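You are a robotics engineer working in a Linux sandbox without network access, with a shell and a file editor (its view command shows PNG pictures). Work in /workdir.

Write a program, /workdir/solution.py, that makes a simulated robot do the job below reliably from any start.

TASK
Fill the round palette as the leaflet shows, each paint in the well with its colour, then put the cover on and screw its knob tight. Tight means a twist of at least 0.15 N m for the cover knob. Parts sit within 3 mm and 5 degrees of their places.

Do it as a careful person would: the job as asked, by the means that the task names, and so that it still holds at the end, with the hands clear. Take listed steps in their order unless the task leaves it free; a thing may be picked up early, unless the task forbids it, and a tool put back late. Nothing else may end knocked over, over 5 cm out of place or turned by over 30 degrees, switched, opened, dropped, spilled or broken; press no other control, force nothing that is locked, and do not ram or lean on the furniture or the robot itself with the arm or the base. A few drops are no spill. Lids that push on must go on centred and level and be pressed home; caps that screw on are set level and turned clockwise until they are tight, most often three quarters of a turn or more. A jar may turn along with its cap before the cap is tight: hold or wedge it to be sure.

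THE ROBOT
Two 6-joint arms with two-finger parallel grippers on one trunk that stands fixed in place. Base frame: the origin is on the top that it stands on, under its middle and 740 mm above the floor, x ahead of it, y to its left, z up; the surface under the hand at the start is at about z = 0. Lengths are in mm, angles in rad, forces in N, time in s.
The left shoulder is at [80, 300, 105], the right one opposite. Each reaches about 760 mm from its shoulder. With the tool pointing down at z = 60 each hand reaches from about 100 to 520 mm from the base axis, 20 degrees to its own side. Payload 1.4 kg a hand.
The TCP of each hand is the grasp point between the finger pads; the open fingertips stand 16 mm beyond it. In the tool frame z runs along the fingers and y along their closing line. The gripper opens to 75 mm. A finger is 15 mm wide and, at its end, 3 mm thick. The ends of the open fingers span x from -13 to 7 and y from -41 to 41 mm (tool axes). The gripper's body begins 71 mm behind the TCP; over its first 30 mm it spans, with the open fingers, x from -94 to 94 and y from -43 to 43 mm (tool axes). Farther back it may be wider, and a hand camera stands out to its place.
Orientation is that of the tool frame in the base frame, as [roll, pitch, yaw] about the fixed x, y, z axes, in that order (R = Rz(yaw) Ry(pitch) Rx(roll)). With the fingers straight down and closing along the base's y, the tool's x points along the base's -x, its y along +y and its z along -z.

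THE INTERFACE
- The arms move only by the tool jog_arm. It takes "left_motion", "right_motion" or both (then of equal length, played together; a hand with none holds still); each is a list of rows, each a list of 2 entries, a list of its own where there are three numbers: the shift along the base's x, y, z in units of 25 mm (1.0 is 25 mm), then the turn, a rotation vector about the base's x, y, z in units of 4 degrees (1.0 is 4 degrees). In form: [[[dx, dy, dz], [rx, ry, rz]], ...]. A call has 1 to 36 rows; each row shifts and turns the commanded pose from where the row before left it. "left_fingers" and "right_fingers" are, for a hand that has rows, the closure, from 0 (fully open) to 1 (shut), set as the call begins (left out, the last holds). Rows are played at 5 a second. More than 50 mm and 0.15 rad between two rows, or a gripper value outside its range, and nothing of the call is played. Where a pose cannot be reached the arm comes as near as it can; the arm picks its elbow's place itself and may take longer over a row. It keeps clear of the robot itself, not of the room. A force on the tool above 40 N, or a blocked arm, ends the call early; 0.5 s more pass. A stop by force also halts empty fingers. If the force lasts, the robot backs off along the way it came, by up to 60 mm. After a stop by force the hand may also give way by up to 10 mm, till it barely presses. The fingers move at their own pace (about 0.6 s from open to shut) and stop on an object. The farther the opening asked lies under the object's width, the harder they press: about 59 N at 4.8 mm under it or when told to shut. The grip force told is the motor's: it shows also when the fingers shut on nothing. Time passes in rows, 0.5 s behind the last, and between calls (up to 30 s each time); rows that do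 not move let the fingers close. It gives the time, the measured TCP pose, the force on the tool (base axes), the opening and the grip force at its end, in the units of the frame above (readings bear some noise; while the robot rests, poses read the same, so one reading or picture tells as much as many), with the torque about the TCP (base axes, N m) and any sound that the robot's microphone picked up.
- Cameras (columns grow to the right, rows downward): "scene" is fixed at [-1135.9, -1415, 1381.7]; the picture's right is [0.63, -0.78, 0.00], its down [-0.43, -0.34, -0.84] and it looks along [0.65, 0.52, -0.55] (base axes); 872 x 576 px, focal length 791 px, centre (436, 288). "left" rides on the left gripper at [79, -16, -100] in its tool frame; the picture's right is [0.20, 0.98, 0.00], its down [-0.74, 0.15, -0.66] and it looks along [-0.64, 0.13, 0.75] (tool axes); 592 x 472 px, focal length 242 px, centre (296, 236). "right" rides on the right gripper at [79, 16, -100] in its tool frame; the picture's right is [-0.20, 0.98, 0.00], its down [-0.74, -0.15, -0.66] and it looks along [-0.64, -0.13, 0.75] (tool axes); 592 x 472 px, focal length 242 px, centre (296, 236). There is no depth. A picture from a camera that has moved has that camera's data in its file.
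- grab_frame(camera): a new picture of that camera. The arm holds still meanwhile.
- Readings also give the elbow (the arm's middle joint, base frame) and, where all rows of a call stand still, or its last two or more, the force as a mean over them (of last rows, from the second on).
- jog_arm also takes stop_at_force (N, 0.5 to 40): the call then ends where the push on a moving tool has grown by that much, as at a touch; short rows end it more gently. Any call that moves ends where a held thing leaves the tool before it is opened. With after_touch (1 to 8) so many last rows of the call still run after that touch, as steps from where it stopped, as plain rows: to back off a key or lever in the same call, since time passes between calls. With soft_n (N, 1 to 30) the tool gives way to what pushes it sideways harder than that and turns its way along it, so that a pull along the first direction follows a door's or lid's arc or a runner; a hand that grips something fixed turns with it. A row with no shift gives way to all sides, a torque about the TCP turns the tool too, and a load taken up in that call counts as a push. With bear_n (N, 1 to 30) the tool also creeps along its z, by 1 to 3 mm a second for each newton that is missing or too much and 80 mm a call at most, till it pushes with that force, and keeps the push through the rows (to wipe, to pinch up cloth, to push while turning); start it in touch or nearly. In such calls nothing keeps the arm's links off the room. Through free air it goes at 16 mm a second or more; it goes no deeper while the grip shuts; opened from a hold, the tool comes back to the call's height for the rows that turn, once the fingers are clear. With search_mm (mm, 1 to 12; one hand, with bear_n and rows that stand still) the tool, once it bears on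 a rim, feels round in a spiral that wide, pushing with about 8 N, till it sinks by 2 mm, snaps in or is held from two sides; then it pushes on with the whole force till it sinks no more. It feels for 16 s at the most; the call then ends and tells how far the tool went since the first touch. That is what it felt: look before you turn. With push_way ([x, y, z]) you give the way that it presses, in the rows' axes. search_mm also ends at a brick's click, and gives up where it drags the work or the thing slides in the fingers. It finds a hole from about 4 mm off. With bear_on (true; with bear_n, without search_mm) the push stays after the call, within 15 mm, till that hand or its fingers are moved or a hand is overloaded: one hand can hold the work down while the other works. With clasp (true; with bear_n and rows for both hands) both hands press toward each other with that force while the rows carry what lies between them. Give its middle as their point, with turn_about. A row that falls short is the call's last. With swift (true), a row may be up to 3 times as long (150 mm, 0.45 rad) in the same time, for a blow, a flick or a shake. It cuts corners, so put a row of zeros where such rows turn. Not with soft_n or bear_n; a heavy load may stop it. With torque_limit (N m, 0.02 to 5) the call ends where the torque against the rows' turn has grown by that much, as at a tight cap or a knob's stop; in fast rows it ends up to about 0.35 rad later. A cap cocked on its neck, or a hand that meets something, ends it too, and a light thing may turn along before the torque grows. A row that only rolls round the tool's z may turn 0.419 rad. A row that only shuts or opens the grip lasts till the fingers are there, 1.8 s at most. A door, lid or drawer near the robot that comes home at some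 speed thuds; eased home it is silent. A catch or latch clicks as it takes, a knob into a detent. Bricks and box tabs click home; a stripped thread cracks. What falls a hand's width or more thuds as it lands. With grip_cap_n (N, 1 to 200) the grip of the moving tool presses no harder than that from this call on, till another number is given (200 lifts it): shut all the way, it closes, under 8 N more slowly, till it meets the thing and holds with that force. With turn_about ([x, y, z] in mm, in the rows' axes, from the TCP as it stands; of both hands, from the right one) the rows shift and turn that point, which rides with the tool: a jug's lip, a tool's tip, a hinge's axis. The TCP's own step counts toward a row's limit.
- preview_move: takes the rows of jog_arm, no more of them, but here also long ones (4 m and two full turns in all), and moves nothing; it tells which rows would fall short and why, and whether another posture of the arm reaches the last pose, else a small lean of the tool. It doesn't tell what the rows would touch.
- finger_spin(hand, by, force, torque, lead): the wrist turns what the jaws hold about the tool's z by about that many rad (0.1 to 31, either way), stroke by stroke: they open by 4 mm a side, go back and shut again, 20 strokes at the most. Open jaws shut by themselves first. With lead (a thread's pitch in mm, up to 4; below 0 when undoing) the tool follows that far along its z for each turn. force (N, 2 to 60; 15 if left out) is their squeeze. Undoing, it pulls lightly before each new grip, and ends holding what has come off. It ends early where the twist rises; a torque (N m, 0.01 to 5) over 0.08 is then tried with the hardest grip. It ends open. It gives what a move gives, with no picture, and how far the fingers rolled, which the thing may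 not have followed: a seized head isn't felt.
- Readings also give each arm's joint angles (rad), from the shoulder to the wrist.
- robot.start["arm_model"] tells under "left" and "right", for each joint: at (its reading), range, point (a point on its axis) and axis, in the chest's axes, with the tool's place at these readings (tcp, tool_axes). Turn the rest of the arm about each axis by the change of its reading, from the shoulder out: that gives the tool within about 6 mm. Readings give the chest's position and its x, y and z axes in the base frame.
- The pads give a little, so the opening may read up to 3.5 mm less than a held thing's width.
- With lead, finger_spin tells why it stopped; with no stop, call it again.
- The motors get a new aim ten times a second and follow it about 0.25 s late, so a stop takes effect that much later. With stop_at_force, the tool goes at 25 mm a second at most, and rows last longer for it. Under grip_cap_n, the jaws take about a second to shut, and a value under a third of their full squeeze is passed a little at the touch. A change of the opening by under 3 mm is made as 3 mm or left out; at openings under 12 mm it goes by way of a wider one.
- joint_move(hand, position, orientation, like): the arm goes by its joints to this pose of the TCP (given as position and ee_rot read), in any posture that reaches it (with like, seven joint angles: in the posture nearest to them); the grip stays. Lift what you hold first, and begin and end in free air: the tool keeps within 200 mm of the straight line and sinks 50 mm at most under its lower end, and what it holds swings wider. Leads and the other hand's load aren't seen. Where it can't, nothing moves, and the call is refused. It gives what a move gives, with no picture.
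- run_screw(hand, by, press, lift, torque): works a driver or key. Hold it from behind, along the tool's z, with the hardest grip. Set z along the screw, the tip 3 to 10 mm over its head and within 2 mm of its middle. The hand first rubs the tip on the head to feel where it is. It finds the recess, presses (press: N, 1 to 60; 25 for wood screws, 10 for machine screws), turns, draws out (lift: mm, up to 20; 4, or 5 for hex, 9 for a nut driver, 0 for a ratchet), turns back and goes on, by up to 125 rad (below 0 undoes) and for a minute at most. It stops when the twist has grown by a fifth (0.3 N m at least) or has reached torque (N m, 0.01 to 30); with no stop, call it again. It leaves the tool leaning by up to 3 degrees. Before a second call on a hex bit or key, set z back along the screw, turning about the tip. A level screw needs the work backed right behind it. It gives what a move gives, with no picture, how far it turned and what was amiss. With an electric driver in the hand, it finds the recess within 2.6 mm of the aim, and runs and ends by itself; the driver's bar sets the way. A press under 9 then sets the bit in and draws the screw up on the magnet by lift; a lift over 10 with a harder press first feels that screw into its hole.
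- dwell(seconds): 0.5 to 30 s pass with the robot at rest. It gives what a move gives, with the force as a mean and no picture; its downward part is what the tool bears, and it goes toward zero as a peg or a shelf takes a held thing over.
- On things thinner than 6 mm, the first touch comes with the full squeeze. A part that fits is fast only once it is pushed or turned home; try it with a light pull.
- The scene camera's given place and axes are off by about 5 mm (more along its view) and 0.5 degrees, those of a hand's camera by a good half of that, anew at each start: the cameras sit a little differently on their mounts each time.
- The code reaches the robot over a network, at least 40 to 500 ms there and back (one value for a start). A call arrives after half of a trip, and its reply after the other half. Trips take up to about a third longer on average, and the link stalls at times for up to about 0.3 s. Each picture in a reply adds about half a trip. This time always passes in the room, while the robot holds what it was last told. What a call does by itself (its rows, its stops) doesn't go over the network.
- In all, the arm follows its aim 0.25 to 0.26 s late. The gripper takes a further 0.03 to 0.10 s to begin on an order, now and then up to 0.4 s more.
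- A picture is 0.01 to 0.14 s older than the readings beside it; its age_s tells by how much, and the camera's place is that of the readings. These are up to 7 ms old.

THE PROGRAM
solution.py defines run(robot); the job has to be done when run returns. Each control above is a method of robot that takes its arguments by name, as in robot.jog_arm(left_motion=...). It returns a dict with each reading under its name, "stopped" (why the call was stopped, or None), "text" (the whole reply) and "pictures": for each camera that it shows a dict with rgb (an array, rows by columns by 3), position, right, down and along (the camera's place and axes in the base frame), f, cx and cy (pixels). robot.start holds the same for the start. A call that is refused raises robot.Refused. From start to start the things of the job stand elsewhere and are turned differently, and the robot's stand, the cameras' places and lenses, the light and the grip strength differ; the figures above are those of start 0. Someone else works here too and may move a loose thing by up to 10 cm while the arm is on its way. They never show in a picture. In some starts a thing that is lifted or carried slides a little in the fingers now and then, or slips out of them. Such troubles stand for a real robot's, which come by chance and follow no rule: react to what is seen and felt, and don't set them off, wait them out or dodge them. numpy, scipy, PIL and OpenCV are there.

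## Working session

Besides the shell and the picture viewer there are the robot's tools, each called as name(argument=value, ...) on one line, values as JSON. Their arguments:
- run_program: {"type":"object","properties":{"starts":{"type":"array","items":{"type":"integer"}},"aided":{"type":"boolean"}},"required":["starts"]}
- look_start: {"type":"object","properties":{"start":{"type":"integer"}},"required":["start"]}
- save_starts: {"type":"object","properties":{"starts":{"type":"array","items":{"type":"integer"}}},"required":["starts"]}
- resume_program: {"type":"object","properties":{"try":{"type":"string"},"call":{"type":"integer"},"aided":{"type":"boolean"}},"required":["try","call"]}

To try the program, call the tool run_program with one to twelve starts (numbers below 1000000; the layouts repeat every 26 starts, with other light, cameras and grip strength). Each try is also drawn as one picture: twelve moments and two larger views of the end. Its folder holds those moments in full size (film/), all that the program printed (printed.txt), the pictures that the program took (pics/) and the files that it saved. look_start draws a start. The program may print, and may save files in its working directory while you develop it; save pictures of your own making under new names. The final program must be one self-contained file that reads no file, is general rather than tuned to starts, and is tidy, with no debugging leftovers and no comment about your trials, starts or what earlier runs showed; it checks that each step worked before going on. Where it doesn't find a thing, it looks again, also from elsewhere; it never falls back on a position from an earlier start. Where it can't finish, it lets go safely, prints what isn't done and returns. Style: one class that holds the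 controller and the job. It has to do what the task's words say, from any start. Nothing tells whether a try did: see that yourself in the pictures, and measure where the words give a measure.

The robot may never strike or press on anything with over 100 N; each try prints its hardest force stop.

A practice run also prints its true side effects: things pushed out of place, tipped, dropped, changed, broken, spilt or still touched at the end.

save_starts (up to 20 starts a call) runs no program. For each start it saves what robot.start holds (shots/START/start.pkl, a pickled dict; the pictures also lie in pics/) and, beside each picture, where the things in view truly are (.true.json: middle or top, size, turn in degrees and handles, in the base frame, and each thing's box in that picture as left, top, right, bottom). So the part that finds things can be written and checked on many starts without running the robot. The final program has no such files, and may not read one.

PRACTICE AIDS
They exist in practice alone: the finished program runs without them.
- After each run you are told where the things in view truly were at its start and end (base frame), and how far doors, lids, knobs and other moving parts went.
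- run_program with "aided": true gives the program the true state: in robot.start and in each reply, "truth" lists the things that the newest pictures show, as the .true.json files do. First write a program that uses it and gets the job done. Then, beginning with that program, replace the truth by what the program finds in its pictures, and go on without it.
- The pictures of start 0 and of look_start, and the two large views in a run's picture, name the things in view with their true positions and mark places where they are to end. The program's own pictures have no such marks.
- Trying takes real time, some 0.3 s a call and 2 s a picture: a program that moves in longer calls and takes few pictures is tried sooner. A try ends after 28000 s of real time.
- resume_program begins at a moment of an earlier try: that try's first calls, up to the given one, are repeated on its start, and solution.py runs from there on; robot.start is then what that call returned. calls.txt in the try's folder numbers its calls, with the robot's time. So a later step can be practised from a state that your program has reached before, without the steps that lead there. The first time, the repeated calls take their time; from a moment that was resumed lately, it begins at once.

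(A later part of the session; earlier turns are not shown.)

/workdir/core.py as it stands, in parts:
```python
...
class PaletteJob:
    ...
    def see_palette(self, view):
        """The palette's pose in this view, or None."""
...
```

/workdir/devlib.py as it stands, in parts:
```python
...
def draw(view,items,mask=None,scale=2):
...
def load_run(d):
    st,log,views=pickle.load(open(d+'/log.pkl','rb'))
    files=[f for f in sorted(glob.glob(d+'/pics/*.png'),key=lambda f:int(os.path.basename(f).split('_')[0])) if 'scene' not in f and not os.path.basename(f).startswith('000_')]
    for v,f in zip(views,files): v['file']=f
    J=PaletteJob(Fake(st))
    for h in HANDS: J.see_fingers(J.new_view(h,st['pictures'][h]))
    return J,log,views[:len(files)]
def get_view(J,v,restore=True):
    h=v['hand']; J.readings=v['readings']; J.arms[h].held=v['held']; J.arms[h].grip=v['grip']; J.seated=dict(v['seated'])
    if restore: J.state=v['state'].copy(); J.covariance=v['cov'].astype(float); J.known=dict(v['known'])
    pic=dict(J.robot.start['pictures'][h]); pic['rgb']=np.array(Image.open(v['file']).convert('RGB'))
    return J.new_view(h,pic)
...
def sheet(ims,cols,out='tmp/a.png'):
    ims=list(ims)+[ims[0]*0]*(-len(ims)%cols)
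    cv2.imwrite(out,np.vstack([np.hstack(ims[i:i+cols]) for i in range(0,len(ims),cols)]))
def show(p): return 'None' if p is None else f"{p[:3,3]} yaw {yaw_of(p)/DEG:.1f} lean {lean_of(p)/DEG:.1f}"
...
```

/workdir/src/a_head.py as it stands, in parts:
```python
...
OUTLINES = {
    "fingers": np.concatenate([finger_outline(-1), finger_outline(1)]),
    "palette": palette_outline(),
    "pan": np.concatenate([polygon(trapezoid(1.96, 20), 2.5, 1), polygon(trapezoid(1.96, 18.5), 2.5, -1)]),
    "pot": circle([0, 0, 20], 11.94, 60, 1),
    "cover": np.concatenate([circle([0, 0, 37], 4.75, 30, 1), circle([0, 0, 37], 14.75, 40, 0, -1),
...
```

```bash
cd /workdir && cat src/d_move.py src/e_plan.py
```

```text
    # ------------------------------------------------------------ moving

    def play(self, hand, path, opening=None, **options):
        """Run an arm through these joint readings, one a row."""
        arm = self.arms[hand]
        if opening is not None:
            options[hand + "_fingers"] = float(1 - opening / OPEN_WIDTH)
        for first in range(0, len(path), 36):
            knots = path[first:first + 36]
            self.readings = self.robot.jog_arm(**{hand + "_motion": self.rows(hand, knots)}, **options)
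            arm.aim = knots[-1]
            if self.readings["stopped"] or "out of reach" in self.readings["text"]:
                arm.aim = self.read_joints(hand)
                if self.readings["stopped"]:
                    raise Failure(self.readings["stopped"])
                raise OutOfReach(f"the {hand} arm fell short")

    def steps(self, hand, knots):
        """The tool's turns and shifts from the present aim through these joint readings."""
        poses = [self.chain(hand, joints)[0] for joints in (self.arms[hand].aim, *knots)]
        return np.array([difference(end, start) for start, end in zip(poses, poses[1:])])

    def rows(self, hand, knots):
        return [[(step[3:] / 25).tolist(), (step[:3] / (4 * DEG)).tolist()] for step in self.steps(hand, knots)]

    def paced(self, hand, knots, pace):
        """Rows from the present aim through these joint readings, at most pace apart."""
        steps, knots = self.steps(hand, knots), np.array([self.arms[hand].aim, *knots])
        rows = np.r_[0, np.cumsum(np.maximum(length(steps[:, 3:]) / pace, length(steps[:, :3]) / 0.13))]
        ticks = np.linspace(0, rows[-1], int(rows[-1]) + 2)[1:]
        return list(np.stack([np.interp(ticks, rows, column) for column in knots.T], 1))

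    def body_gap(self, hand, joints):
        """Roughly, how far the hand stays from its arm's foot and from the pole between the arms."""
        mirror = [1, 1 if hand == "right" else -1, 1]
        balls = carry(self.chain(hand, joints)[0], HAND_BALLS[:, :3] * mirror)
        foot = balls - carry(upright(*self.arms[hand].base, joints[0]), [27, 0, 9])
        foot[:, 2] = foot[:, 2].clip(0)
        return (np.minimum(length(foot), length(balls[:, :2])) - 40 - HAND_BALLS[:, 3]).min()

    def leaflet_gap(self, points):
        """How far points stay from the leaflet and from the wall behind it."""
        if self.leaflet is None:
            return np.inf
        x, y, z = (points - self.leaflet).T
        face = np.maximum(z * np.sin(LEAFLET_LEAN) - x * np.cos(LEAFLET_LEAN), np.abs(y) - LEAFLET_WIDTH / 2)
        return np.minimum(face, LEAFLET_DEPTH - x).min()

    def within_reach(self, hand, tool, gap=-np.inf):
        """The joint readings for a pose in free air, drawn in or leant out as far as it takes.

        The hand is also moved in or out until it keeps this gap to the robot and the leaflet."""
        posture = self.posture_of(hand, tool)
        for _ in range(150):
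            tool = self.tool_of(hand, posture)
            joints = self.joints_for(hand, tool)
            if joints is None:
                posture[5] *= 0.998
                posture -= [0, 2, 0, 0, 0, 0] if posture[1] > 300 else [0, 1, 0, 0.008, 0, 0]
            elif posture[1] < 200 and self.body_gap(hand, joints) < gap:
                posture[1] += 2
            elif posture[1] > 260 and self.leaflet_gap(carry(tool, OPEN_GRIPPER)) < gap:
                posture[1] -= 2
            else:
                return joints
        raise OutOfReach(f"the {hand} arm can't reach where it has to")

    def aim_at(self, hand, tool):
        joints = self.joints_for(hand, tool)
        if joints is None:
            raise OutOfReach(f"the {hand} arm can't reach where it has to")
        return joints

    @staticmethod
    def shaken(path, widths):
        """The path with a quick to and fro of so many friction bands, which frees the joints."""
        signs = (-1) ** np.arange(len(widths))
        return list(path + np.outer(signs * widths, FRICTION_BAND * [1, 1, -1, 1, 1, 1]))

    def settle(self, hand, tool, rows=14):
        """Go straight to a pose nearby, and come to rest exactly there."""
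        arm, joints = self.arms[hand], self.aim_at(hand, tool)
        shake = self.shaken(joints, np.linspace(2.6, 0.4, rows))
        self.play(hand, self.paced(hand, [joints], 15) + shake + [joints])
        arm.aim = joints + 0.6 * (self.read_joints(hand) - joints)
        if length((self.tool_pose(hand) - tool)[:3, 3]) > 8:
            raise Failure("something is in the hand's way")

    def lift(self, hand, height):
        """Raise the tool straight up."""
        tool = self.tool_pose(hand)
        knots = [self.within_reach(hand, raised(tool, z)) for z in np.linspace(0, height, 6)[1:]]
        self.play(hand, self.paced(hand, knots, 12))

    def set_fingers(self, hand, opening):
        self.play(hand, [self.arms[hand].aim] * 3, opening)

    def route(self, hand, goal):
        """Joint readings that lead to a pose in free air, over and round all that stands about."""
        arm = self.arms[hand]
        start, end = self.posture_of(hand, self.tool_pose(hand)), self.posture_of(hand, goal)
        postures = np.linspace(start, end, 41)
        swung = np.abs(postures[:, :1] - [start[0], end[0]])
        inward = postures[:, 0] * (1 if hand == "right" else -1)
        widest = np.interp(inward, np.array([60, 82]) * DEG, [330, 175])
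        postures[:, 1] = np.minimum(postures[:, 1], ([start[1], end[1]] - 600 * swung).max(1).clip(widest))
        tools = np.array([self.tool_of(hand, posture) for posture in postures])
        underside = OPEN_GRIPPER
        if arm.held:
            underside = np.vstack([underside, carry(arm.grip, grid(RADIUS[kind_of(arm.held)] * 0.8, 8))])
        points = np.array([carry(tool, underside) for tool in tools])
        floor = np.full(points.shape[:2], POST_Z + 14)
        if arm.held and "palette" in self.known:
            floor[length(points[..., :2] - self.known["palette"][:2, 3]) > 35] = 48
        way = np.r_[0, np.cumsum(length(np.diff(tools[:, :2, 3], axis=0)) + abs(end[5] - start[5]))]
        ends = np.minimum(way, way[-1] - way)
        heights = tools[:, 2, 3] + (floor - points[..., 2]).max(1)
        heights = (heights - np.abs(way - way[:, None])).max(1)
        heights = np.minimum(heights, np.minimum(tools[0, 2, 3] + 3 * way, tools[-1, 2, 3] + 3 * (way[-1] - way)))
        return [self.within_reach(hand, raised(tool, max(height - tool[2, 3], 0)), min(end - 15, 20))
                for tool, height, end in zip(tools, heights, ends)]

    def travel(self, hand, goal, opening=None):
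        """Go to a pose in free air; from where the arm got to if it fell short on the way."""
        pace = 25 if self.arms[hand].held else 35
        with contextlib.suppress(OutOfReach):
            return self.play(hand, self.paced(hand, self.route(hand, goal), pace), opening)
        self.play(hand, self.paced(hand, self.route(hand, goal), pace), opening)

    def lookout(self, hand, swing, radius, height, lean, roll):
        """A pose high above the table.  Angles are in degrees, towards the other arm or outwards."""
        side = DEG if hand == "right" else -DEG
        return self.tool_of(hand, [side * swing, radius, height, -lean * DEG, 0, side * roll])

    def take_turn(self, hand):
        """Get the other arm out of this one's way."""
        if self.working != hand:
            other = HANDS[1 - HANDS.index(hand)]
            self.travel(other, self.lookout(other, *REST))
            self.working = hand

    # ------------------------------------------------------------ planning

    def leeway(self, hand, tool, rise=24):
        """How far a hand stays from the robot's body at a pose and above it, if the arm reaches both."""
        gaps = []
        for z in (0, rise):
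            joints = self.joints_for(hand, raised(tool, z), 0.03)
            if joints is None:
                return -np.inf
            gaps.append(self.body_gap(hand, joints))
        return min(gaps)

    def can_work(self, hand, tool, rise=24):
        return self.leeway(hand, tool, rise) > 15

    def clear_of_robot(self, hand, tool):
        """Whether the controller lets the arm go to a pose, and some way round it."""
        if self.leeway(hand, tool) > 45:
            return True
        self.take_turn(hand)
        around = [frame(9 * out + [0, 0, z]) @ tool for z in (HOVER, 0) for out in spokes(6)]
        knots = self.route(hand, raised(tool, HOVER))[::2] + [self.within_reach(hand, pose) for pose in around]
        reply = self.robot.preview_move(**{hand + "_motion": self.rows(hand, knots)})
        return f"{hand} hand would fall short" not in reply

    def room(self, name, tool):
        """How far the open gripper at this pose stays from the things round the named part."""
        points = carry(tool, gripper_points(WIDTH[kind_of(name)] + SLACK))
        gaps = [25.0, points[:, 2].min() + 10, self.leaflet_gap(points) - 8]
        for other, pose in self.known.items():
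            if other != name and other not in self.seated:
                top = {"palette": 32, "cover": 19}.get(other, 20)
                gaps.append(np.hypot(gap_to(other, pose, points).clip(0), (points[:, 2] - top).clip(0)).min())
        return min(gaps)

    def seat_turns(self, name, hold):
        """The turns about its axis at which a part held so may be fitted, the best first."""
        if name in PANS:
            return [0.0]
        if name in POTS:
            yaws = np.array([0, 180, 12, -12, 168, 192]) * DEG
        else:
            swing = self.posture_of("right", self.known["palette"] @ hold_of(name, 0))[0]
            yaws = swing - yaw_of(self.known["palette"]) + np.array([0, 30, -30, 60, -60, 90, -90]) * DEG
        return yaws - yaw_of(hold @ TOOL_DOWN)

    def seat_for(self, name, hold):
        """The pose in the palette's frame at which the right hand can fit a part held so, or None."""
        rise = clearing_z(name) - seat_of(name)[2, 3] - 5
        for turn in self.seat_turns(name, hold):
            seat = seat_of(name) @ upright(0, 0, 0, turn)
            if self.can_work("right", self.known["palette"] @ seat @ hold, rise):
                return seat
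        return None

    def holds(self, hand, name, pose, slants):
        """The ways in which a hand can grip a part at pose, each with what it costs."""
        turns = np.array([-90, 90] if name in PANS else range(0, 360, 15)) * DEG
        found = []
        for turn, (tilt, sway) in itertools.product(turns, slants):
            hold = hold_of(name, turn, tilt * DEG, sway * DEG)
            tool = pose @ hold
            leeway = self.leeway(hand, tool)
            room = self.room(name, tool) if leeway > -12 else 0
            if room > 2:
                cost = abs(tilt) + 3 * abs(sway) + 4 * abs(self.posture_of(hand, tool)[5])
                cost += 150 / room + 2 * max(30 - leeway, 0)
                misses = sum(length(difference(tool, tried) * [60, 60, 60, 1, 1, 1]) < 25 for tried in self.tried)
                found.append((cost + 100 * misses, hand, hold))
        return found

    def fitting_holds(self, name, pose):
        """The holds from which the right hand can go on to fit the part, the best first."""
        found = sorted(self.holds("right", name, pose, [(0, 0)]), key=lambda way: way[0])
        return (hold for cost, _, hold in found if cost < 100 and self.seat_for(name, hold) is not None)

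    def free_spot(self, hand, name, hold):
        """Where a hand can set down a part held so, for the right hand to take and fit it; or None."""
        spots = grid(240, 20) + [200, -140, 0]
        gaps = np.min([gap_to(other, pose, spots) for other, pose in self.known.items()
                       if other != name and other not in self.seated], 0) - RADIUS[kind_of(name)]
        reach = length(spots[:, :2] - self.arms["right"].base[:2])
        usable = (gaps > 4) & (reach > 210) & (spots[:, 0] > 170) & (spots[:, 0] < 345)
        costs = 600 / gaps.clip(1, 40) + np.abs(reach - 330) / 6 + length(spots - self.known[name][:3, 3]) / 30
        turns = np.arange(0, 360, 15) * DEG
        for spot in spots[usable][np.argsort(costs[usable])]:
            ways = []
            for pose in (upright(*spot, turn) for turn in turns):
                if self.can_work(hand, pose @ hold) and self.room(name, pose @ hold) > 6:
                    ways.append((abs(self.posture_of(hand, pose @ hold)[5]), pose))
            for _, pose in sorted(ways, key=lambda way: way[0])[:None if name in PANS else 1]:
                if all(next(self.fitting_holds(name, pose @ upright(0, 0, 0, turn)), None) is not None
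                       for turn in (0, -0.15, 0.15)):
                    return pose
        return None

    def plan_grip(self, name):
        """Which hand is to take a part and how: if it can be, so that it can be fitted at once."""
        pose = self.known[name]
        for hold in itertools.islice(self.fitting_holds(name, pose), 8):
            if self.clear_of_robot("right", pose @ hold):
                return "right", hold
        sways = (0, -6, 6, -12, 12) if name in PANS else (0,)
        slants = list(itertools.product(range(-40, 41, 8), sways))
        ways = [way for hand in HANDS for way in self.holds(hand, name, pose, slants)]
        for _, hand, hold in sorted(ways, key=lambda way: way[0])[:60]:
            if self.clear_of_robot(hand, pose @ hold) and self.free_spot(hand, name, hold) is not None:
                return hand, hold
        raise Failure("there is no way to take it and bring it to its seat")
```

```bash
cd /workdir && cat src/f_job.py src/g_knob.py src/h_main.py
```

```text
    # ------------------------------------------------------------ fetching

    def survey(self, wanted):
        """Look round the table until the wanted things are found, first with the nearer hand."""
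        for nearer, (hand, *lookout) in itertools.product((True, False), LOOKOUTS):
            missing = [name for name in wanted if name not in self.known]
            if any(((name in PANS or name == "knob") == (hand == "left")) == nearer for name in missing):
                self.take_turn(hand)
                with contextlib.suppress(OutOfReach):
                    self.travel(hand, self.lookout(hand, *lookout), None if self.arms[hand].held else OPEN_WIDTH)
                self.see_all(self.look(hand), missing)

    def find(self, *names):
        self.survey(names)
        for name in names:
            if name not in self.known:
                raise Failure(f"{title_of(name)} is nowhere to be seen")

    def grips(self, hand, name):
        """Whether the fingers are as far apart as that part is wide."""
        return abs(self.readings[hand + "_grip_width"] - WIDTH[kind_of(name)]) < 5

    def pick(self, hand, name, hold):
        """Take a part from the table, unless it turns out to lie somewhere else."""
        arm, pose = self.arms[hand], self.known[name]
        self.take_turn(hand)
        self.tried.append(pose @ hold)
        self.travel(hand, raised(pose @ hold, HOVER), WIDTH[kind_of(name)] + SLACK)
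        for height in (HOVER, 20, 0, 0, 0):
            if height < HOVER:
                self.settle(hand, raised(pose @ hold, height), 8 if height else 12)
            view = self.look(hand)
            seen = self.see_all(view, [name])[name] if height == HOVER else self.see_part(view, name, trusted=True)
            if seen is None:
                del self.known[name]
            if seen is None or length((seen - pose)[:2, 3]) > 25:
                return
            pose = upright(*seen[:3, 3], yaw_of(seen if name in PANS else pose))
            error = difference(view.tool, pose @ hold)
            if height == 0 and length(error[3:5]) < 1.5 and abs(error[5]) < 1.0:
                break
        arm.held, arm.grip = name, inverse(view.tool) @ pose
        arm.grip[1, 3] = 0
        self.set_fingers(hand, 0)
        if not self.grips(hand, name):
            raise Failure("the fingers did not close on it")
        self.lift(hand, 30)
        self.check_load(self.look(hand))
        self.tried.clear()

    def check_load(self, view):
        if not (self.grips(view.hand, self.arms[view.hand].held) and self.see_load(view)):
            raise Failure("it is no longer in the fingers")

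    def release(self, hand, gap):
        arm = self.arms[hand]
        self.set_fingers(hand, WIDTH[kind_of(arm.held)] + 2 * gap)
        arm.held = None

    def set_down(self, hand):
        """Put the held part on a free spot where the right hand can take it."""
        arm = self.arms[hand]
        name = arm.held
        spot = self.free_spot(hand, name, inverse(arm.grip))
        if spot is None:
            raise Failure("there is no free spot for it")
        self.travel(hand, raised(spot @ inverse(arm.grip), 34))
        view = self.look(hand)
        self.see_all(view)
        self.check_load(view)
        self.settle(hand, raised(spot @ inverse(arm.grip), 0.5), 6)
        self.release(hand, 8)
        self.known[name] = spot
        self.lift(hand, 30)

    def fetch(self, name):
        """Get a part into the right hand, held so that it can be fitted."""
        for _ in range(10):
            holder = next((hand for hand in HANDS if self.arms[hand].held), None)
            if holder is None:
                self.find("palette", name)
                hand, hold = self.plan_grip(name)
                self.pick(hand, name, hold)
            elif holder == "right" and self.seat_for(name, inverse(self.arms[holder].grip)) is not None:
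                return
            else:
                self.set_down(holder)
        raise Failure("it could not be taken")

    # ------------------------------------------------------------ fitting

    def over_seat(self, seat, z):
        """The tool pose that holds the right hand's part over a seat, with its foot at z."""
        return raised(self.known["palette"] @ seat, z - seat[2, 3]) @ inverse(self.arms["right"].grip)

    def sight(self):
        """Look at the palette and the held part.  Tells whether the palette is where it was."""
        view, before = self.look("right"), self.known["palette"]
        seen = self.see_palette(view)
        self.check_load(view)
        if seen is None:
            del self.known["palette"]
        return seen is not None and length((seen - before)[:2, 3]) < 10

    def approach(self, name):
        """Bring the held part to just above its seat.  Gives the seat."""
        for _ in range(4):
            self.find("palette")
            seat = self.seat_for(name, inverse(self.arms["right"].grip))
            if seat is None:
                raise Failure("its seat is out of reach")
            self.travel("right", self.over_seat(seat, clearing_z(name)))
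            if self.sight():
                self.settle("right", self.over_seat(seat, MOUTH_Z[kind_of(name)] + 6), 10)
                if self.sight():
                    return seat
                self.lift("right", clearing_z(name) - MOUTH_Z[kind_of(name)])
        raise Failure("the palette does not stay in its place")

    def load_z(self):
        return (self.tool_pose("right") @ self.arms["right"].grip)[2, 3]

    def shake_down(self, seat, z, width):
        """Lower the held part to z, shaking it so that it finds its way in."""
        end = self.aim_at("right", self.over_seat(seat, z))
        path = np.linspace(self.arms["right"].aim, end, max(round(self.load_z() - z), 2))
        widths = np.r_[np.full(len(path), width), np.linspace(width, 0.3, 6)]
        self.play("right", self.shaken(np.vstack([path, [end] * 6]), widths))

    def gauge_depth(self, z):
        """The held part rests with its foot at z: that tells how far it is from the camera."""
        arm, view = self.arms["right"], self.look("right")
        palette = self.see_palette(view)
        self.check_load(view)
        if palette is not None:
            part = view.tool @ arm.grip
            ray = carry(part, [0, 0, HEIGHT[kind_of(arm.held)]]) - view.pose[:3, 3]
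            excess = (inverse(palette) @ part)[2, 3] - z
            if 1 < abs(excess) < 7:
                arm.grip = inverse(view.tool) @ frame(-ray * excess / ray[2]) @ part

    def insert(self, name):
        """Lower the held part into its seat, feeling round for it if it sits up on the edge."""
        seat, mouth, sink = self.approach(name), MOUTH_Z[kind_of(name)], SINK[kind_of(name)]
        for attempt, offset in enumerate(np.vstack([np.zeros((2, 3)), 1.6 * spokes(6)])):
            aim = seat @ frame(offset + ([-0.6, 0, 0] if name in PANS else 0))
            self.shake_down(aim, mouth - sink - 3, 2.3 if attempt else 1.6)
            if self.load_z() < mouth - sink / 2:
                return seat
            self.gauge_depth(mouth - 0.5)
            self.lift("right", 16)
            self.settle("right", self.over_seat(seat, mouth + 6), 8)
            if not self.sight():
                seat = self.approach(name)
        raise Failure("it does not go into its seat")

    def fit_part(self, name):
        """Put a paint or the cover into its place, and check that it sits there."""
        self.fetch(name)
        seat = self.insert(name)
        if name == "cover":
            self.shake_down(seat, RIM_Z - 3, 1.2)
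        self.release("right", 4)
        self.seated[name] = seat
        del self.known[name]
        for _ in range(2):
            self.lift("right", 30)
            if self.see_seated(self.look("right"), name):
                return
        del self.seated[name]
        raise Failure("it does not sit in its seat")

    # ------------------------------------------------------------ screwing the knob

    def at_knob(self, z, yaw):
        """The tool pose that grips the knob on the post, with its foot at z."""
        return upright(*self.known["palette"][:2, 3], z, yaw) @ hold_of("knob", 0)

    def stroke_yaws(self, z):
        """The yaws through which the right hand can turn the knob, in clockwise order."""
        x, y = self.known["palette"][:2, 3] - self.arms["right"].base[:2]
        yaws = np.arctan2(y, x) + np.arange(105, -106, -5) * DEG
        yaws = [yaw for yaw in yaws if self.can_work("right", self.at_knob(z, yaw), 4)]
        if len(yaws) < 6:
            raise Failure("the post is out of reach")
        return yaws

    def twist(self, angle, pace, push=0.0, **options):
        """Turn the hand clockwise about the post, following the thread.  Tells whether it got there."""
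        x, y = self.known["palette"][:2, 3]
        tool = upright(-x, -y, -push) @ self.tool_pose("right")
        turns = np.linspace(0, angle, int(angle / pace) + 2)[1:]
        path = [self.aim_at("right", upright(x, y, -PITCH * turn / (2 * np.pi), -turn) @ tool)
                for turn in turns]
        try:
            self.play("right", path, **options)
        except Failure:
            return False
        return True

    def takes_twist(self, friction):
        """Whether the gripped knob stands a twist without turning on."""
        for angle in (0.06, 0.08, 0.1):
            self.twist(angle, 0.02)
            if self.readings["right_moment"][2] > friction + TWIST:
                return True
        return False

    def screw_knob(self):
        """Set the knob on the post and turn it, stroke by stroke, until it is down and tight."""
        if "knob" not in self.seated:
            self.fetch("knob")
            self.seated["knob"] = self.insert("knob")
            self.arms["right"].held = None
            del self.known["knob"]
        down, z, drags, turned = seat_of("knob")[2, 3], MOUTH_Z["knob"] - SINK["knob"], [], 0.0
        for _ in range(60):
            yaws, start = self.stroke_yaws(z), yaw_of(self.tool_pose("right") @ TOOL_DOWN)
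            tight = False
            if self.grips("right", "knob"):
                angle = max(wrapped(start - yaws[len(yaws) // 2]) + yaws[len(yaws) // 2] - yaws[-1], 0.1)
                if self.twist(angle, 0.125 if z > down + 1.5 else 0.07, 2.0, torque_limit=TWIST):
                    drags.append(self.readings["right_moment"][2])
                else:
                    tight = self.takes_twist(np.clip(np.median(drags or [0.1]), 0, 0.2))
                turned += angle
            self.set_fingers("right", WIDTH["knob"] + 14)
            yaw = yaw_of(self.tool_pose("right") @ TOOL_DOWN)
            back = np.linspace(yaws[-1] + wrapped(yaw - yaws[-1] - 2) + 2, yaws[0], 16)
            self.play("right", self.paced("right", [self.aim_at("right", self.at_knob(z + 1, yaw)) for yaw in back], 25))
            self.settle("right", self.at_knob(z, yaws[0]), 6)
            z = self.see_knob(self.look("right"), z)
            if z is None:
                del self.seated["knob"]
                raise Failure("it is not on the post")
            if tight and z < down + 1.2:
                return
            if turned > 70:
                break
            self.set_fingers("right", 0)
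        raise Failure("it does not come tight")

    # ------------------------------------------------------------ the job

    def begin(self):
        for hand in HANDS:
            picture = self.readings["pictures"][hand]
            self.see_fingers(self.new_view(hand, picture))
            self.see_all(self.new_view(hand, picture), THINGS)
        self.survey(THINGS)

    def recover(self, name):
        """After a mishap: get the working hand into free air, and see what has become of the part."""
        hand = self.working
        arm = self.arms[hand]
        self.readings = self.robot.dwell(seconds=1.0)
        if arm.held and not self.grips(hand, name):
            self.known.pop(name, None)
            arm.held = None
        self.lift(hand, max(110 - self.tool_pose(hand)[2, 3], 10))
        if not arm.held:
            self.set_fingers(hand, OPEN_WIDTH)
        view = self.look(hand)
        self.see_all(view, [name])

    def do(self, name):
        """Fit one part, beginning again after each mishap."""
        for attempt in range(4):
            try:
                if attempt:
                    self.recover(name)
                return self.screw_knob() if name == "knob" else self.fit_part(name)
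            except (Failure, self.robot.Refused) as failure:
                reason = failure
                print(f"{title_of(name)}: {reason}")
        raise Failure(reason)

    def leave(self):
        """Put down what is still held, and draw both hands back."""
        for hand in HANDS:
            try:
                if self.arms[hand].held:
                    self.set_down(hand)
                self.lift(hand, 30)
                self.travel(hand, self.lookout(hand, *REST))
            except (Failure, self.robot.Refused) as failure:
                print(f"the {hand} hand can't draw back: {failure}")

    def run(self):
        undone = list(PARTS)
        try:
            self.begin()
            while undone:
                self.do(undone[0])
                undone.pop(0)
        except (Failure, self.robot.Refused) as failure:
            print(f"Not done: {', '.join(map(title_of, undone))} ({failure}).")
        else:
            print("The palette is filled, its cover is on and the knob is tight.")
        self.leave()
```

```bash
cd /workdir && cat src/z_dev.py src/z_full.py devlib.py dev33.py dev25.py ed.py mk.sh; ls runs | tail -20; ls runs/$(ls runs | tail -1)
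```

```text
import pickle, time
np.set_printoptions(suppress=True, linewidth=170, precision=2)
def tname(n): return {'palette':'round palette','cover':'palette cover','knob':'cover knob'}.get(n) or f"{n} paint {kind_of(n)}"
class Spy:
    def __init__(s, robot):
        s.robot, s.start, s.Refused, s.n, s.truth, s.log = robot, robot.start, robot.Refused, 0, {}, []
    def __getattr__(s, name):
        def call(**kw):
            s.n += 1; r = getattr(s.robot, name)(**kw)
            for t in r.get('truth') or []: s.truth[t['name']] = t
            s.log.append((s.n, name, kw, {k: v for k, v in r.items() if k != 'pictures'}))
            return r
        return call
def show(p): return 'None' if p is None else f"{p[:3,3]} yaw {yaw_of(p)/DEG:.1f} lean {lean_of(p)/DEG:.1f}"
def showd(d): return f"rot {d[:3]/DEG} pos {d[3:]}"
class Dev(PaletteJob):
    views = []; lines = []; last_error = None; last_fit = None; events = []
    def note(s, *a): s.lines.append(' '.join([f"[{s.robot.n} t={s.readings['time']:.0f}]"] + [str(x) for x in a]))
    def event(s, *a): s.note('!!', *a); s.events.append(s.lines[-1])
    def true(s, n):
        t = s.robot.truth.get(tname(n)); return t and (t['centre'], t['yaw'], t['tilt'])
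    def q(s): return 'q %.2f' % (s.last_fit.quality if s.last_fit else -1)
    def see_load(s, view):
        before = s.arms[view.hand].grip; s.slid = False; ok = super().see_load(view); a = s.arms[view.hand]
        (s.event if s.slid or not ok else s.note)('load', a.held, ok, showd(difference(a.grip, before)), s.q(), 'w', view.width, 'SLID' if s.slid else '', s.true(a.held))
        return ok
    def plan_grip(s, name):
        t = time.time(); r = super().plan_grip(name)
        s.note('plan', name, r[0], show(r[1] @ TOOL_DOWN), 'at', show(s.known[name]), '%.1fs' % (time.time() - t), 'lw %.0f room %.0f' % (s.leeway(r[0], s.known[name] @ r[1]), s.room(name, s.known[name] @ r[1]))); return r
    def settle(s, hand, tool, rows=14):
        try: super().settle(hand, tool, rows)
        finally: s.note('settle', showd(difference(s.tool_pose(hand), tool)))
    def shake_down(s, seat, z, width):
        super().shake_down(seat, z, width); s.note('shaken to %.1f z %.1f' % (z, s.load_z()), s.readings['right_contact_force'])
    def gauge_depth(s, z):
        g = s.arms['right'].grip; super().gauge_depth(z); s.event('gauge', s.arms['right'].held, showd(difference(s.arms['right'].grip, g)), s.true(s.arms['right'].held))
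    def see_seated(s, view, name):
        ok = super().see_seated(view, name); (s.note if ok else s.event)('seated', name, ok, s.q(), s.last_error, s.true(name)); return ok
    def see_knob(s, view, z):
        z = super().see_knob(view, z); s.note('knob z', z, s.q(), s.true('knob'), s.true('palette')); return z
    def twist(s, angle, pace, push=0.0, **o):
        ok = super().twist(angle, pace, push, **o); s.note('twist %.2f' % angle, ok, s.readings['right_moment'], s.readings['right_contact_force'], s.readings['right_gripper_force']); return ok
    def takes_twist(s, friction):
        ok = super().takes_twist(friction); s.event('takes twist', ok, 'friction', friction, 'read', s.readings['right_moment'][2]); return ok
    def play(s, hand, path, opening=None, **o):
        try: super().play(hand, path, opening, **o)
        except Failure as e:
            if 'torque_limit' not in o: s.event('play', hand, str(e)[:150], s.readings[hand + '_position'], s.readings[hand + '_grip_width'])
            raise
    def survey(s, wanted):
        if any(n not in s.known for n in wanted): s.note('survey', [n for n in wanted if n not in s.known])
        super().survey(wanted)
    def recover(s, name):
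        s.event('recover', name, s.true(name)); super().recover(name); s.event('recovered', show(s.known.get(name)), s.true(name))
    def do(s, name):
        if s.CP: s.checkpoint(name)
        return super().do(name)
    CP = True
    def look(s, hand):
        v = super().look(hand)
        s.views.append(dict(n=s.robot.n, hand=hand, readings={k: x for k, x in s.readings.items() if k != 'pictures'}, state=s.state.copy(), cov=s.covariance.astype(np.float32), known=dict(s.known), seated=dict(s.seated), held=s.arms[hand].held, grip=s.arms[hand].grip))
        return v
    def dump(s):
        pickle.dump((s.robot.start, s.robot.log, s.views), open('log.pkl', 'wb'))
        open('notes.txt', 'w').write('\n'.join(s.lines) + '\n')
    def checkpoint(s, tag):
        pickle.dump({k: v for k, v in s.__dict__.items() if k not in ('robot', 'views', 'last_fit')}, open(f'cp_{tag}.pkl', 'wb'))
        s.note('checkpoint', tag)
def resumed(robot, path):
    J = Dev.__new__(Dev); J.__dict__.update(pickle.load(open(path, 'rb'))); J.robot = Spy(robot); J.robot.start = None
    return J
def run(robot):
    J = Dev(Spy(robot))
    try:
        J.run()
    finally:
        J.dump()
import pickle,json,importlib,numpy as np,cv2
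from core import *
import core
np.set_printoptions(suppress=True,linewidth=170,precision=2)
class Fake:
    def __init__(s,st): s.start=st
def tname(n): return {'palette':'round palette','cover':'palette cover','knob':'cover knob'}.get(n) or f"{n} paint {kind_of(n)}"
def truth(T,n):
    for t in T:
        if t['name']==tname(n): return upright(*t['centre'][:2],t['foot_top_z'][0],(t['yaw']+(90 if n=='palette' else 0))*DEG)
def draw(view,items,mask=None,scale=2):
    im=np.clip(view.rgb*1.2,0,255).astype(np.uint8)
    if mask is not None: im[mask==0,2]=120
    im=cv2.resize(im,None,fx=scale,fy=scale,interpolation=cv2.INTER_CUBIC)
    for outline,pose in items:
        px,n,sh=PaletteJob.edge_pixels(PaletteJob,view,'pot',placed(pose,outline))
        for p in px[sh]:
            if np.abs(p).max()<2000: cv2.circle(im,tuple(int(v) for v in p*scale),1,(0,255,0),-1)
    return np.ascontiguousarray(im[::-1,::-1,::-1])
import glob,os
from PIL import Image
def load_run(d):
    st,log,views=pickle.load(open(d+'/log.pkl','rb'))
    files=[f for f in sorted(glob.glob(d+'/pics/*.png'),key=lambda f:int(os.path.basename(f).split('_')[0])) if 'scene' not in f and not os.path.basename(f).startswith('000_')]
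    for v,f in zip(views,files): v['file']=f
    J=PaletteJob(Fake(st))
    for h in HANDS: J.see_fingers(J.new_view(h,st['pictures'][h]))
    return J,log,views[:len(files)]
def get_view(J,v,restore=True):
    h=v['hand']; J.readings=v['readings']; J.arms[h].held=v['held']; J.arms[h].grip=v['grip']; J.seated=dict(v['seated'])
    if restore: J.state=v['state'].copy(); J.covariance=v['cov'].astype(float); J.known=dict(v['known'])
    pic=dict(J.robot.start['pictures'][h]); pic['rgb']=np.array(Image.open(v['file']).convert('RGB'))
    return J.new_view(h,pic)
def crop(view,items,at,scale=4,size=460,mask=None):
    im=draw(view,items,mask,scale); c=(np.array([592,472])-project(view,at))*scale
    return cv2.getRectSubPix(im,(size,size),tuple(c))
def sheet(ims,cols,out='tmp/a.png'):
    ims=list(ims)+[ims[0]*0]*(-len(ims)%cols)
    cv2.imwrite(out,np.vstack([np.hstack(ims[i:i+cols]) for i in range(0,len(ims),cols)]))
def show(p): return 'None' if p is None else f"{p[:3,3]} yaw {yaw_of(p)/DEG:.1f} lean {lean_of(p)/DEG:.1f}"
def load_resumed(base,d):
    J,_,_=load_run(base)
    st,log,vs=pickle.load(open(d+'/log.pkl','rb'))
    files=[f for f in sorted(glob.glob(d+'/pics/*.png'),key=lambda f:int(os.path.basename(f).split('_')[0])) if 'scene' not in f and not os.path.basename(f).startswith('000_')]
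    for v,f in zip(vs,files[-len(vs):]): v['file']=f
    return J,log,vs
import sys
from devlib import *
d='runs/'+sys.argv[1]; lo,hi=int(sys.argv[2]),int(sys.argv[3])
J,log,views=load_run(d); ims=[]
for v in views:
    if lo<=v['n']<=hi:
        im=np.array(Image.open(v['file']).convert('RGB'))[::-1,::-1,::-1].copy()
        cv2.putText(im,f"{v['n']} {v['hand']}",(5,20),0,.7,(0,255,255),2); ims.append(im)
cols=3 if len(ims)<=9 else 4
if len(ims)>9: ims=[cv2.resize(i,None,fx=.7,fy=.7,interpolation=cv2.INTER_AREA) for i in ims]
sheet(ims,cols)
for n,name,kw,r in log:
    if lo<=n<=hi and name=='jog_arm':
        h='left' if 'left_motion' in kw else 'right'
        print(n,h,len(kw[h+'_motion']),r[h+'_position'],r[h+'_contact_force'],np.round(r[h+'_joint angles'],2),r['stopped'], [l for l in r['text'].split('\n') if 'reach' in l or 'short' in l])
import sys
from devlib import *
d,name,lo,hi=sys.argv[1],sys.argv[2],int(sys.argv[3]),int(sys.argv[4])
J,log,views=load_run('runs/'+d); ims=[]
ref=[v['known'][name] for v in views if name in v['known'] and v['n']>=lo][0]
for v in views:
    if lo<=v['n']<=hi:
        view=get_view(J,v); O=OUTLINES[kind_of(name)]
        px=project(view,ref[:3,3]+[0,0,20])
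        if not sample(view.clear,px[None])[0]: continue
        G=[g for g in J.guesses(view,name) if length((g-ref)[:2,3])<25]
        g=G[0] if G else J.best_match(view,name,O,[ref],grid(14,1),view.clear)
        f=J.fit(view,name,O,g,J.table_prior(view,g),view.clear)
        if not f: print(v['n'],'no fit'); continue
        print(v['n'],'guessed',len(G),'q %.2f shown %.2f'%(f.quality,f.shown),J.looks_like(view,name,f.pose),name in POTS and J.paint_in_pot(view,f.pose),'wood',J.on_wood(view,name,f.pose),'steep %.2f'%unit(view.pose[:3,3]-f.pose[:3,3])[2],show(f.pose))
        ims.append(crop(view,[(O,f.pose)] if len(sys.argv)>5 else [],f.pose[:3,3]+[0,0,20],4,300))
sheet(ims,5)
def sub(f,a,b,cnt=1):
    s=open('src/'+f).read(); assert s.count(a)>=1,(f,a); open('src/'+f,'w').write(s.replace(a,b,cnt))
def cut(f,start,end,new):
    s=open('src/'+f).read(); i=s.index(start); j=s.index(end,i) if end else len(s); open('src/'+f,'w').write(s[:i]+new+s[j:])
#!/bin/bash
cd /workdir; ./build.sh; cat core.py src/z_dev.py src/z_$1.py > solution.py; python3 -c "import solution"
011_start0
012_start0
013_start0
014_start1
014_start13
014_start4
014_start8
015_start13
015_start4
015_start5
015_start8
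016_start0
017_start31
017_start34
017_start37
017_start39
017_start40
017_start41
017_start43
017_start49
calls.txt
cp_black.pkl
film
film.png
log.pkl
notes.txt
pics
printed.txt
solution.py
```

```bash
cd /workdir && for s in 31 34; do echo == $s; cat runs/017_start$s/printed.txt; cut -c1-230 runs/017_start$s/notes.txt | head -40; done
```

```text
== 31
the black pot: the left arm fell short
the black pot: it does not sit in its seat
the black pot: the black pot is nowhere to be seen
the black pot: the black pot is nowhere to be seen
Not done: the black pot, the grey pot, the brown pot, the pink pan, the red pan, the orange pan, the yellow pan, the green pan, the teal pan, the blue pan, the purple pan, the cover, the knob (the black pot is nowhere to be seen).
[0 t=0] survey ['palette', 'black', 'grey', 'brown', 'pink', 'red', 'yellow', 'green', 'teal', 'blue', 'purple', 'knob']
[18 t=33] checkpoint black
[26 t=38] plan black left [-4.82  8.35 18.99] yaw -60.0 lean 40.0 at [ 153.13 -315.15    0.  ] yaw -6.5 lean 0.0 3.3s lw 170 room 13
[28 t=46] !! play left the left arm fell short [177.3, -275.3, 109.5] 44.0
[29 t=46] !! play left the left arm fell short [170.5, -289.3, 104.4] 44.0
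[29 t=46] !! recover black ([163.0, -313.0, 10.0], -99.0, 0)
[33 t=50] !! recovered [ 153.13 -315.15    0.  ] yaw -6.5 lean 0.0 ([163.0, -313.0, 10.0], -99.0, 0)
[43 t=56] plan black right [ 3.05 -5.28 21.2 ] yaw -60.0 lean 24.0 at [ 153.13 -315.15    0.  ] yaw -6.5 lean 0.0 3.8s lw 18 room 13
[46 t=63] settle rot [ 0.14  0.09 -0.  ] pos [ 0.87  0.56 -0.18]
[48 t=67] settle rot [-0.12  0.01 -0.21] pos [ 0.32 -0.41  0.03]
[52 t=70] load black True rot [ 0.08 -0.12  1.15] pos [-0.22 -0.43 -0.01] q 0.82 w 25.5  ([162.0, -313.0, 37.0], -99.0, 0)
[54 t=73] load black True rot [ 0.03 -0.09  0.35] pos [-0.08  0.04 -0.01] q 0.90 w 25.5  ([348.0, -247.0, 46.0], -61.0, 2)
[55 t=76] settle rot [0.02 0.41 0.05] pos [-1.8   0.28 -0.46]
[57 t=79] plan black right [ 0.   0.  25.5] yaw -45.0 lean 0.0 at [ 340. -240.    0.] yaw 30.0 lean 0.0 0.0s lw 147 room 20
[60 t=84] settle rot [-0.01  0.07  0.29] pos [-1.39  0.85 -0.77]
[62 t=88] settle rot [-0.07  0.09 -0.12] pos [ 0.24 -0.28  0.01]
[66 t=91] load black True rot [ 0.17 -0.05  0.01] pos [-0.23 -0.31  0.01] q 0.83 w 25.3  ([346.0, -243.0, 34.0], -60.0, 1)
[68 t=94] load black True rot [ 0.09 -0.01  0.  ] pos [-0.05 -0.    0.  ] q 0.74 w 25.3  ([272.0, -88.0, 89.0], 17.0, 1)
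[69 t=98] settle rot [-0.    0.07  0.07] pos [ 0.64 -1.53 -0.95]
[70 t=98] load black True rot [ 0.08 -0.07 -0.01] pos [-0.15 -0.02 -0.  ] q 0.68 w 25.3  ([272.0, -89.0, 33.0], 18.0, 1)
[71 t=103] shaken to 8.8 z 22.9 [-0.7, 0.1, 7.9]
[72 t=103] load black True rot [ 0.11 -0.08 -0.01] pos [-0.2   0.05 -0.  ] q 0.60 w 25.3  ([272.0, -90.0, 31.0], 18.0, 1)
[72 t=103] !! gauge black rot [ 0.11 -0.08 -0.01] pos [-0.2   0.05 -0.  ] ([272.0, -90.0, 31.0], 18.0, 1)
[74 t=108] settle rot [ 0.22 -0.04  0.06] pos [-1.22  0.63  1.81]
[75 t=108] load black True rot [ 0.02 -0.03 -0.01] pos [ 0.28 -0.13 -0.01] q 0.77 w 25.3  ([270.0, -87.0, 36.0], 18.0, 1)
[76 t=114] shaken to 8.8 z 23.0 [-0.7, 0.9, 8.4]
[77 t=114] load black True rot [-0.02 -0.02 -0.01] pos [-0.06  0.01 -0.  ] q 0.57 w 25.3  ([271.0, -88.0, 31.0], 18.0, 1)
[77 t=114] !! gauge black rot [-0.02 -0.02 -0.01] pos [-0.06  0.01 -0.  ] ([271.0, -88.0, 31.0], 18.0, 1)
[79 t=118] settle rot [-0.02  0.16 -0.03] pos [ 0.06 -0.42 -1.17]
[80 t=118] load black True rot [-0.09  0.05 -0.  ] pos [-0.08  0.16 -0.01] q 0.71 w 25.3  ([273.0, -88.0, 33.0], 18.0, 1)
[81 t=123] shaken to 8.8 z 14.7 [-1.8, -1.8, 2.6]
[84 t=126] !! seated black False q 1.00 [-0.01  0.03  0.    0.08  0.81 -2.43] ([272.0, -88.0, 22.0], 18.0, 0)
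[86 t=128] !! seated black False q 1.00 [-0.02  0.03  0.    0.05  0.88 -3.27] ([272.0, -88.0, 22.0], 18.0, 0)
[86 t=128] !! recover black ([272.0, -88.0, 22.0], 18.0, 0)
[90 t=132] !! recovered None ([272.0, -88.0, 22.0], 18.0, 0)
[90 t=132] survey ['black']
[125 t=203] !! recover black ([272.0, -88.0, 22.0], 18.0, 0)
[129 t=207] !! recovered None ([272.0, -88.0, 22.0], 18.0, 0)
[129 t=207] survey ['black']
== 34
the black pot: it does not sit in its seat
the black pot: the black pot is nowhere to be seen
the black pot: the black pot is nowhere to be seen
the black pot: the black pot is nowhere to be seen
Not done: the black pot, the grey pot, the brown pot, the pink pan, the red pan, the orange pan, the yellow pan, the green pan, the teal pan, the blue pan, the purple pan, the cover, the knob (the black pot is nowhere to be seen).
[0 t=0] survey ['palette', 'black', 'grey', 'brown', 'pink', 'red', 'yellow', 'green', 'teal', 'blue', 'purple', 'cover', 'knob']
[22 t=52] checkpoint black
[25 t=57] plan black right [ 0.   0.  25.5] yaw 150.0 lean 0.0 at [  46.23 -153.52    0.  ] yaw 0.3 lean 0.0 1.9s lw 30 room 16
[28 t=66] settle rot [-0.07 -0.19 -0.21] pos [ 0.37 -1.41 -0.25]
[30 t=70] settle rot [-0.03 -0.07  0.22] pos [ 0.22 -0.1  -0.44]
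[34 t=73] load black True rot [ 0.06 -0.15 -0.  ] pos [-0.17 -0.41 -0.01] q 0.83 w 25.4  ([55.0, -153.0, 36.0], -61.0, 0)
[36 t=78] load black True rot [ 0.02 -0.07 -0.  ] pos [ 0.21 -0.18  0.  ] q 0.67 w 25.4  ([262.0, -20.0, 88.0], -157.0, 2)
[37 t=82] settle rot [-0.14 -0.    0.12] pos [-0.97  0.71 -0.84]
[38 t=82] load black True rot [-0.06  0.02 -0.01] pos [ 0.89 -0.41  0.01] q 0.71 w 25.4  ([260.0, -26.0, 33.0], -159.0, 1)
[39 t=88] shaken to 8.8 z 15.6 [-1.4, -2.2, 1.9]
[42 t=91] !! seated black False q 0.93 None ([262.0, -24.0, 22.0], -158.0, 0)
[44 t=93] !! seated black False q 0.94 None ([262.0, -24.0, 22.0], -158.0, 0)
[44 t=93] !! recover black ([262.0, -24.0, 22.0], -158.0, 0)
[48 t=98] !! recovered None ([262.0, -24.0, 22.0], -158.0, 0)
[48 t=98] survey ['black']
[83 t=173] !! recover black ([262.0, -24.0, 22.0], -158.0, 0)
[87 t=178] !! recovered None ([262.0, -24.0, 22.0], -158.0, 0)
[87 t=178] survey ['black']
[123 t=255] !! recover black ([262.0, -24.0, 22.0], -158.0, 0)
[127 t=260] !! recovered None ([262.0, -24.0, 22.0], -158.0, 0)
[127 t=260] survey ['black']
```

```bash
cd /workdir && cat > dev37.py <<'E'
import sys
from devlib import *
d,name,lo,hi=sys.argv[1],sys.argv[2],int(sys.argv[3]),int(sys.argv[4])
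J,log,views=load_run('runs/'+d); ims=[]
for v in views:
    if lo<=v['n']<=hi:
        view=get_view(J,v); J.last_fit=None
        p=J.see_palette(view); f=J.last_fit
        print(v['n'],'pal',show(p),'| fit',f and (show(f.pose),round(f.quality,2),f.count),'known',show(v['known'].get('palette')))
        print('    state',J.state[16:32]*np.r_[[57.3]*6,[1000]*4,[57.3]*3,[1]*3])
        ims.append(cv2.resize(draw(view,[(OUTLINES['palette'],f.pose)] if f else [],None,2),None,fx=.6,fy=.6,interpolation=cv2.INTER_AREA))
sheet(ims,min(3,len(ims)))
E
python3 dev37.py 017_start34 black 36 44
```

```text
36 pal [242.68 -54.01   4.65] yaw -7.1 lean 0.9 | fit ('[242.68 -54.01   4.65] yaw -7.1 lean 0.9', np.float64(0.97), np.int64(458)) known [245.32 -52.67   0.  ] yaw -6.2 lean 0.0
    state [-1.81 -0.44  1.07  0.75  0.18 -1.24 -1.43  2.4   9.54  9.24 -0.01 -0.24  0.09 -1.2  -5.65  0.14]
38 pal [242.31 -52.43   4.78] yaw -6.9 lean 1.0 | fit ('[242.31 -52.43   4.78] yaw -6.9 lean 1.0', np.float64(0.94), np.int64(415)) known [242.68 -54.01   0.  ] yaw -7.1 lean 0.0
    state [-1.81 -0.44  1.07  0.75  0.18 -1.24 -1.43  2.4   9.54  9.24 -0.01 -0.24  0.09 -1.2  -5.65  0.14]
42 pal None | fit ('[241.66 -52.75   5.39] yaw -6.8 lean 0.9', np.float64(0.93), np.int64(435)) known [242.31 -52.43   0.  ] yaw -6.9 lean 0.0
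    state [-1.81 -0.44  1.07  0.75  0.18 -1.24 -1.43  2.4   9.54  9.24 -0.01 -0.24  0.09 -1.2  -5.65  0.14]
44 pal None | fit ('[241.88 -53.32   5.57] yaw -6.8 lean 0.9', np.float64(0.94), np.int64(459)) known [242.31 -52.43   0.  ] yaw -6.9 lean 0.0
    state [-1.81 -0.44  1.07  0.75  0.18 -1.24 -1.43  2.4   9.54  9.24 -0.01 -0.24  0.09 -1.2  -5.65  0.14]
```

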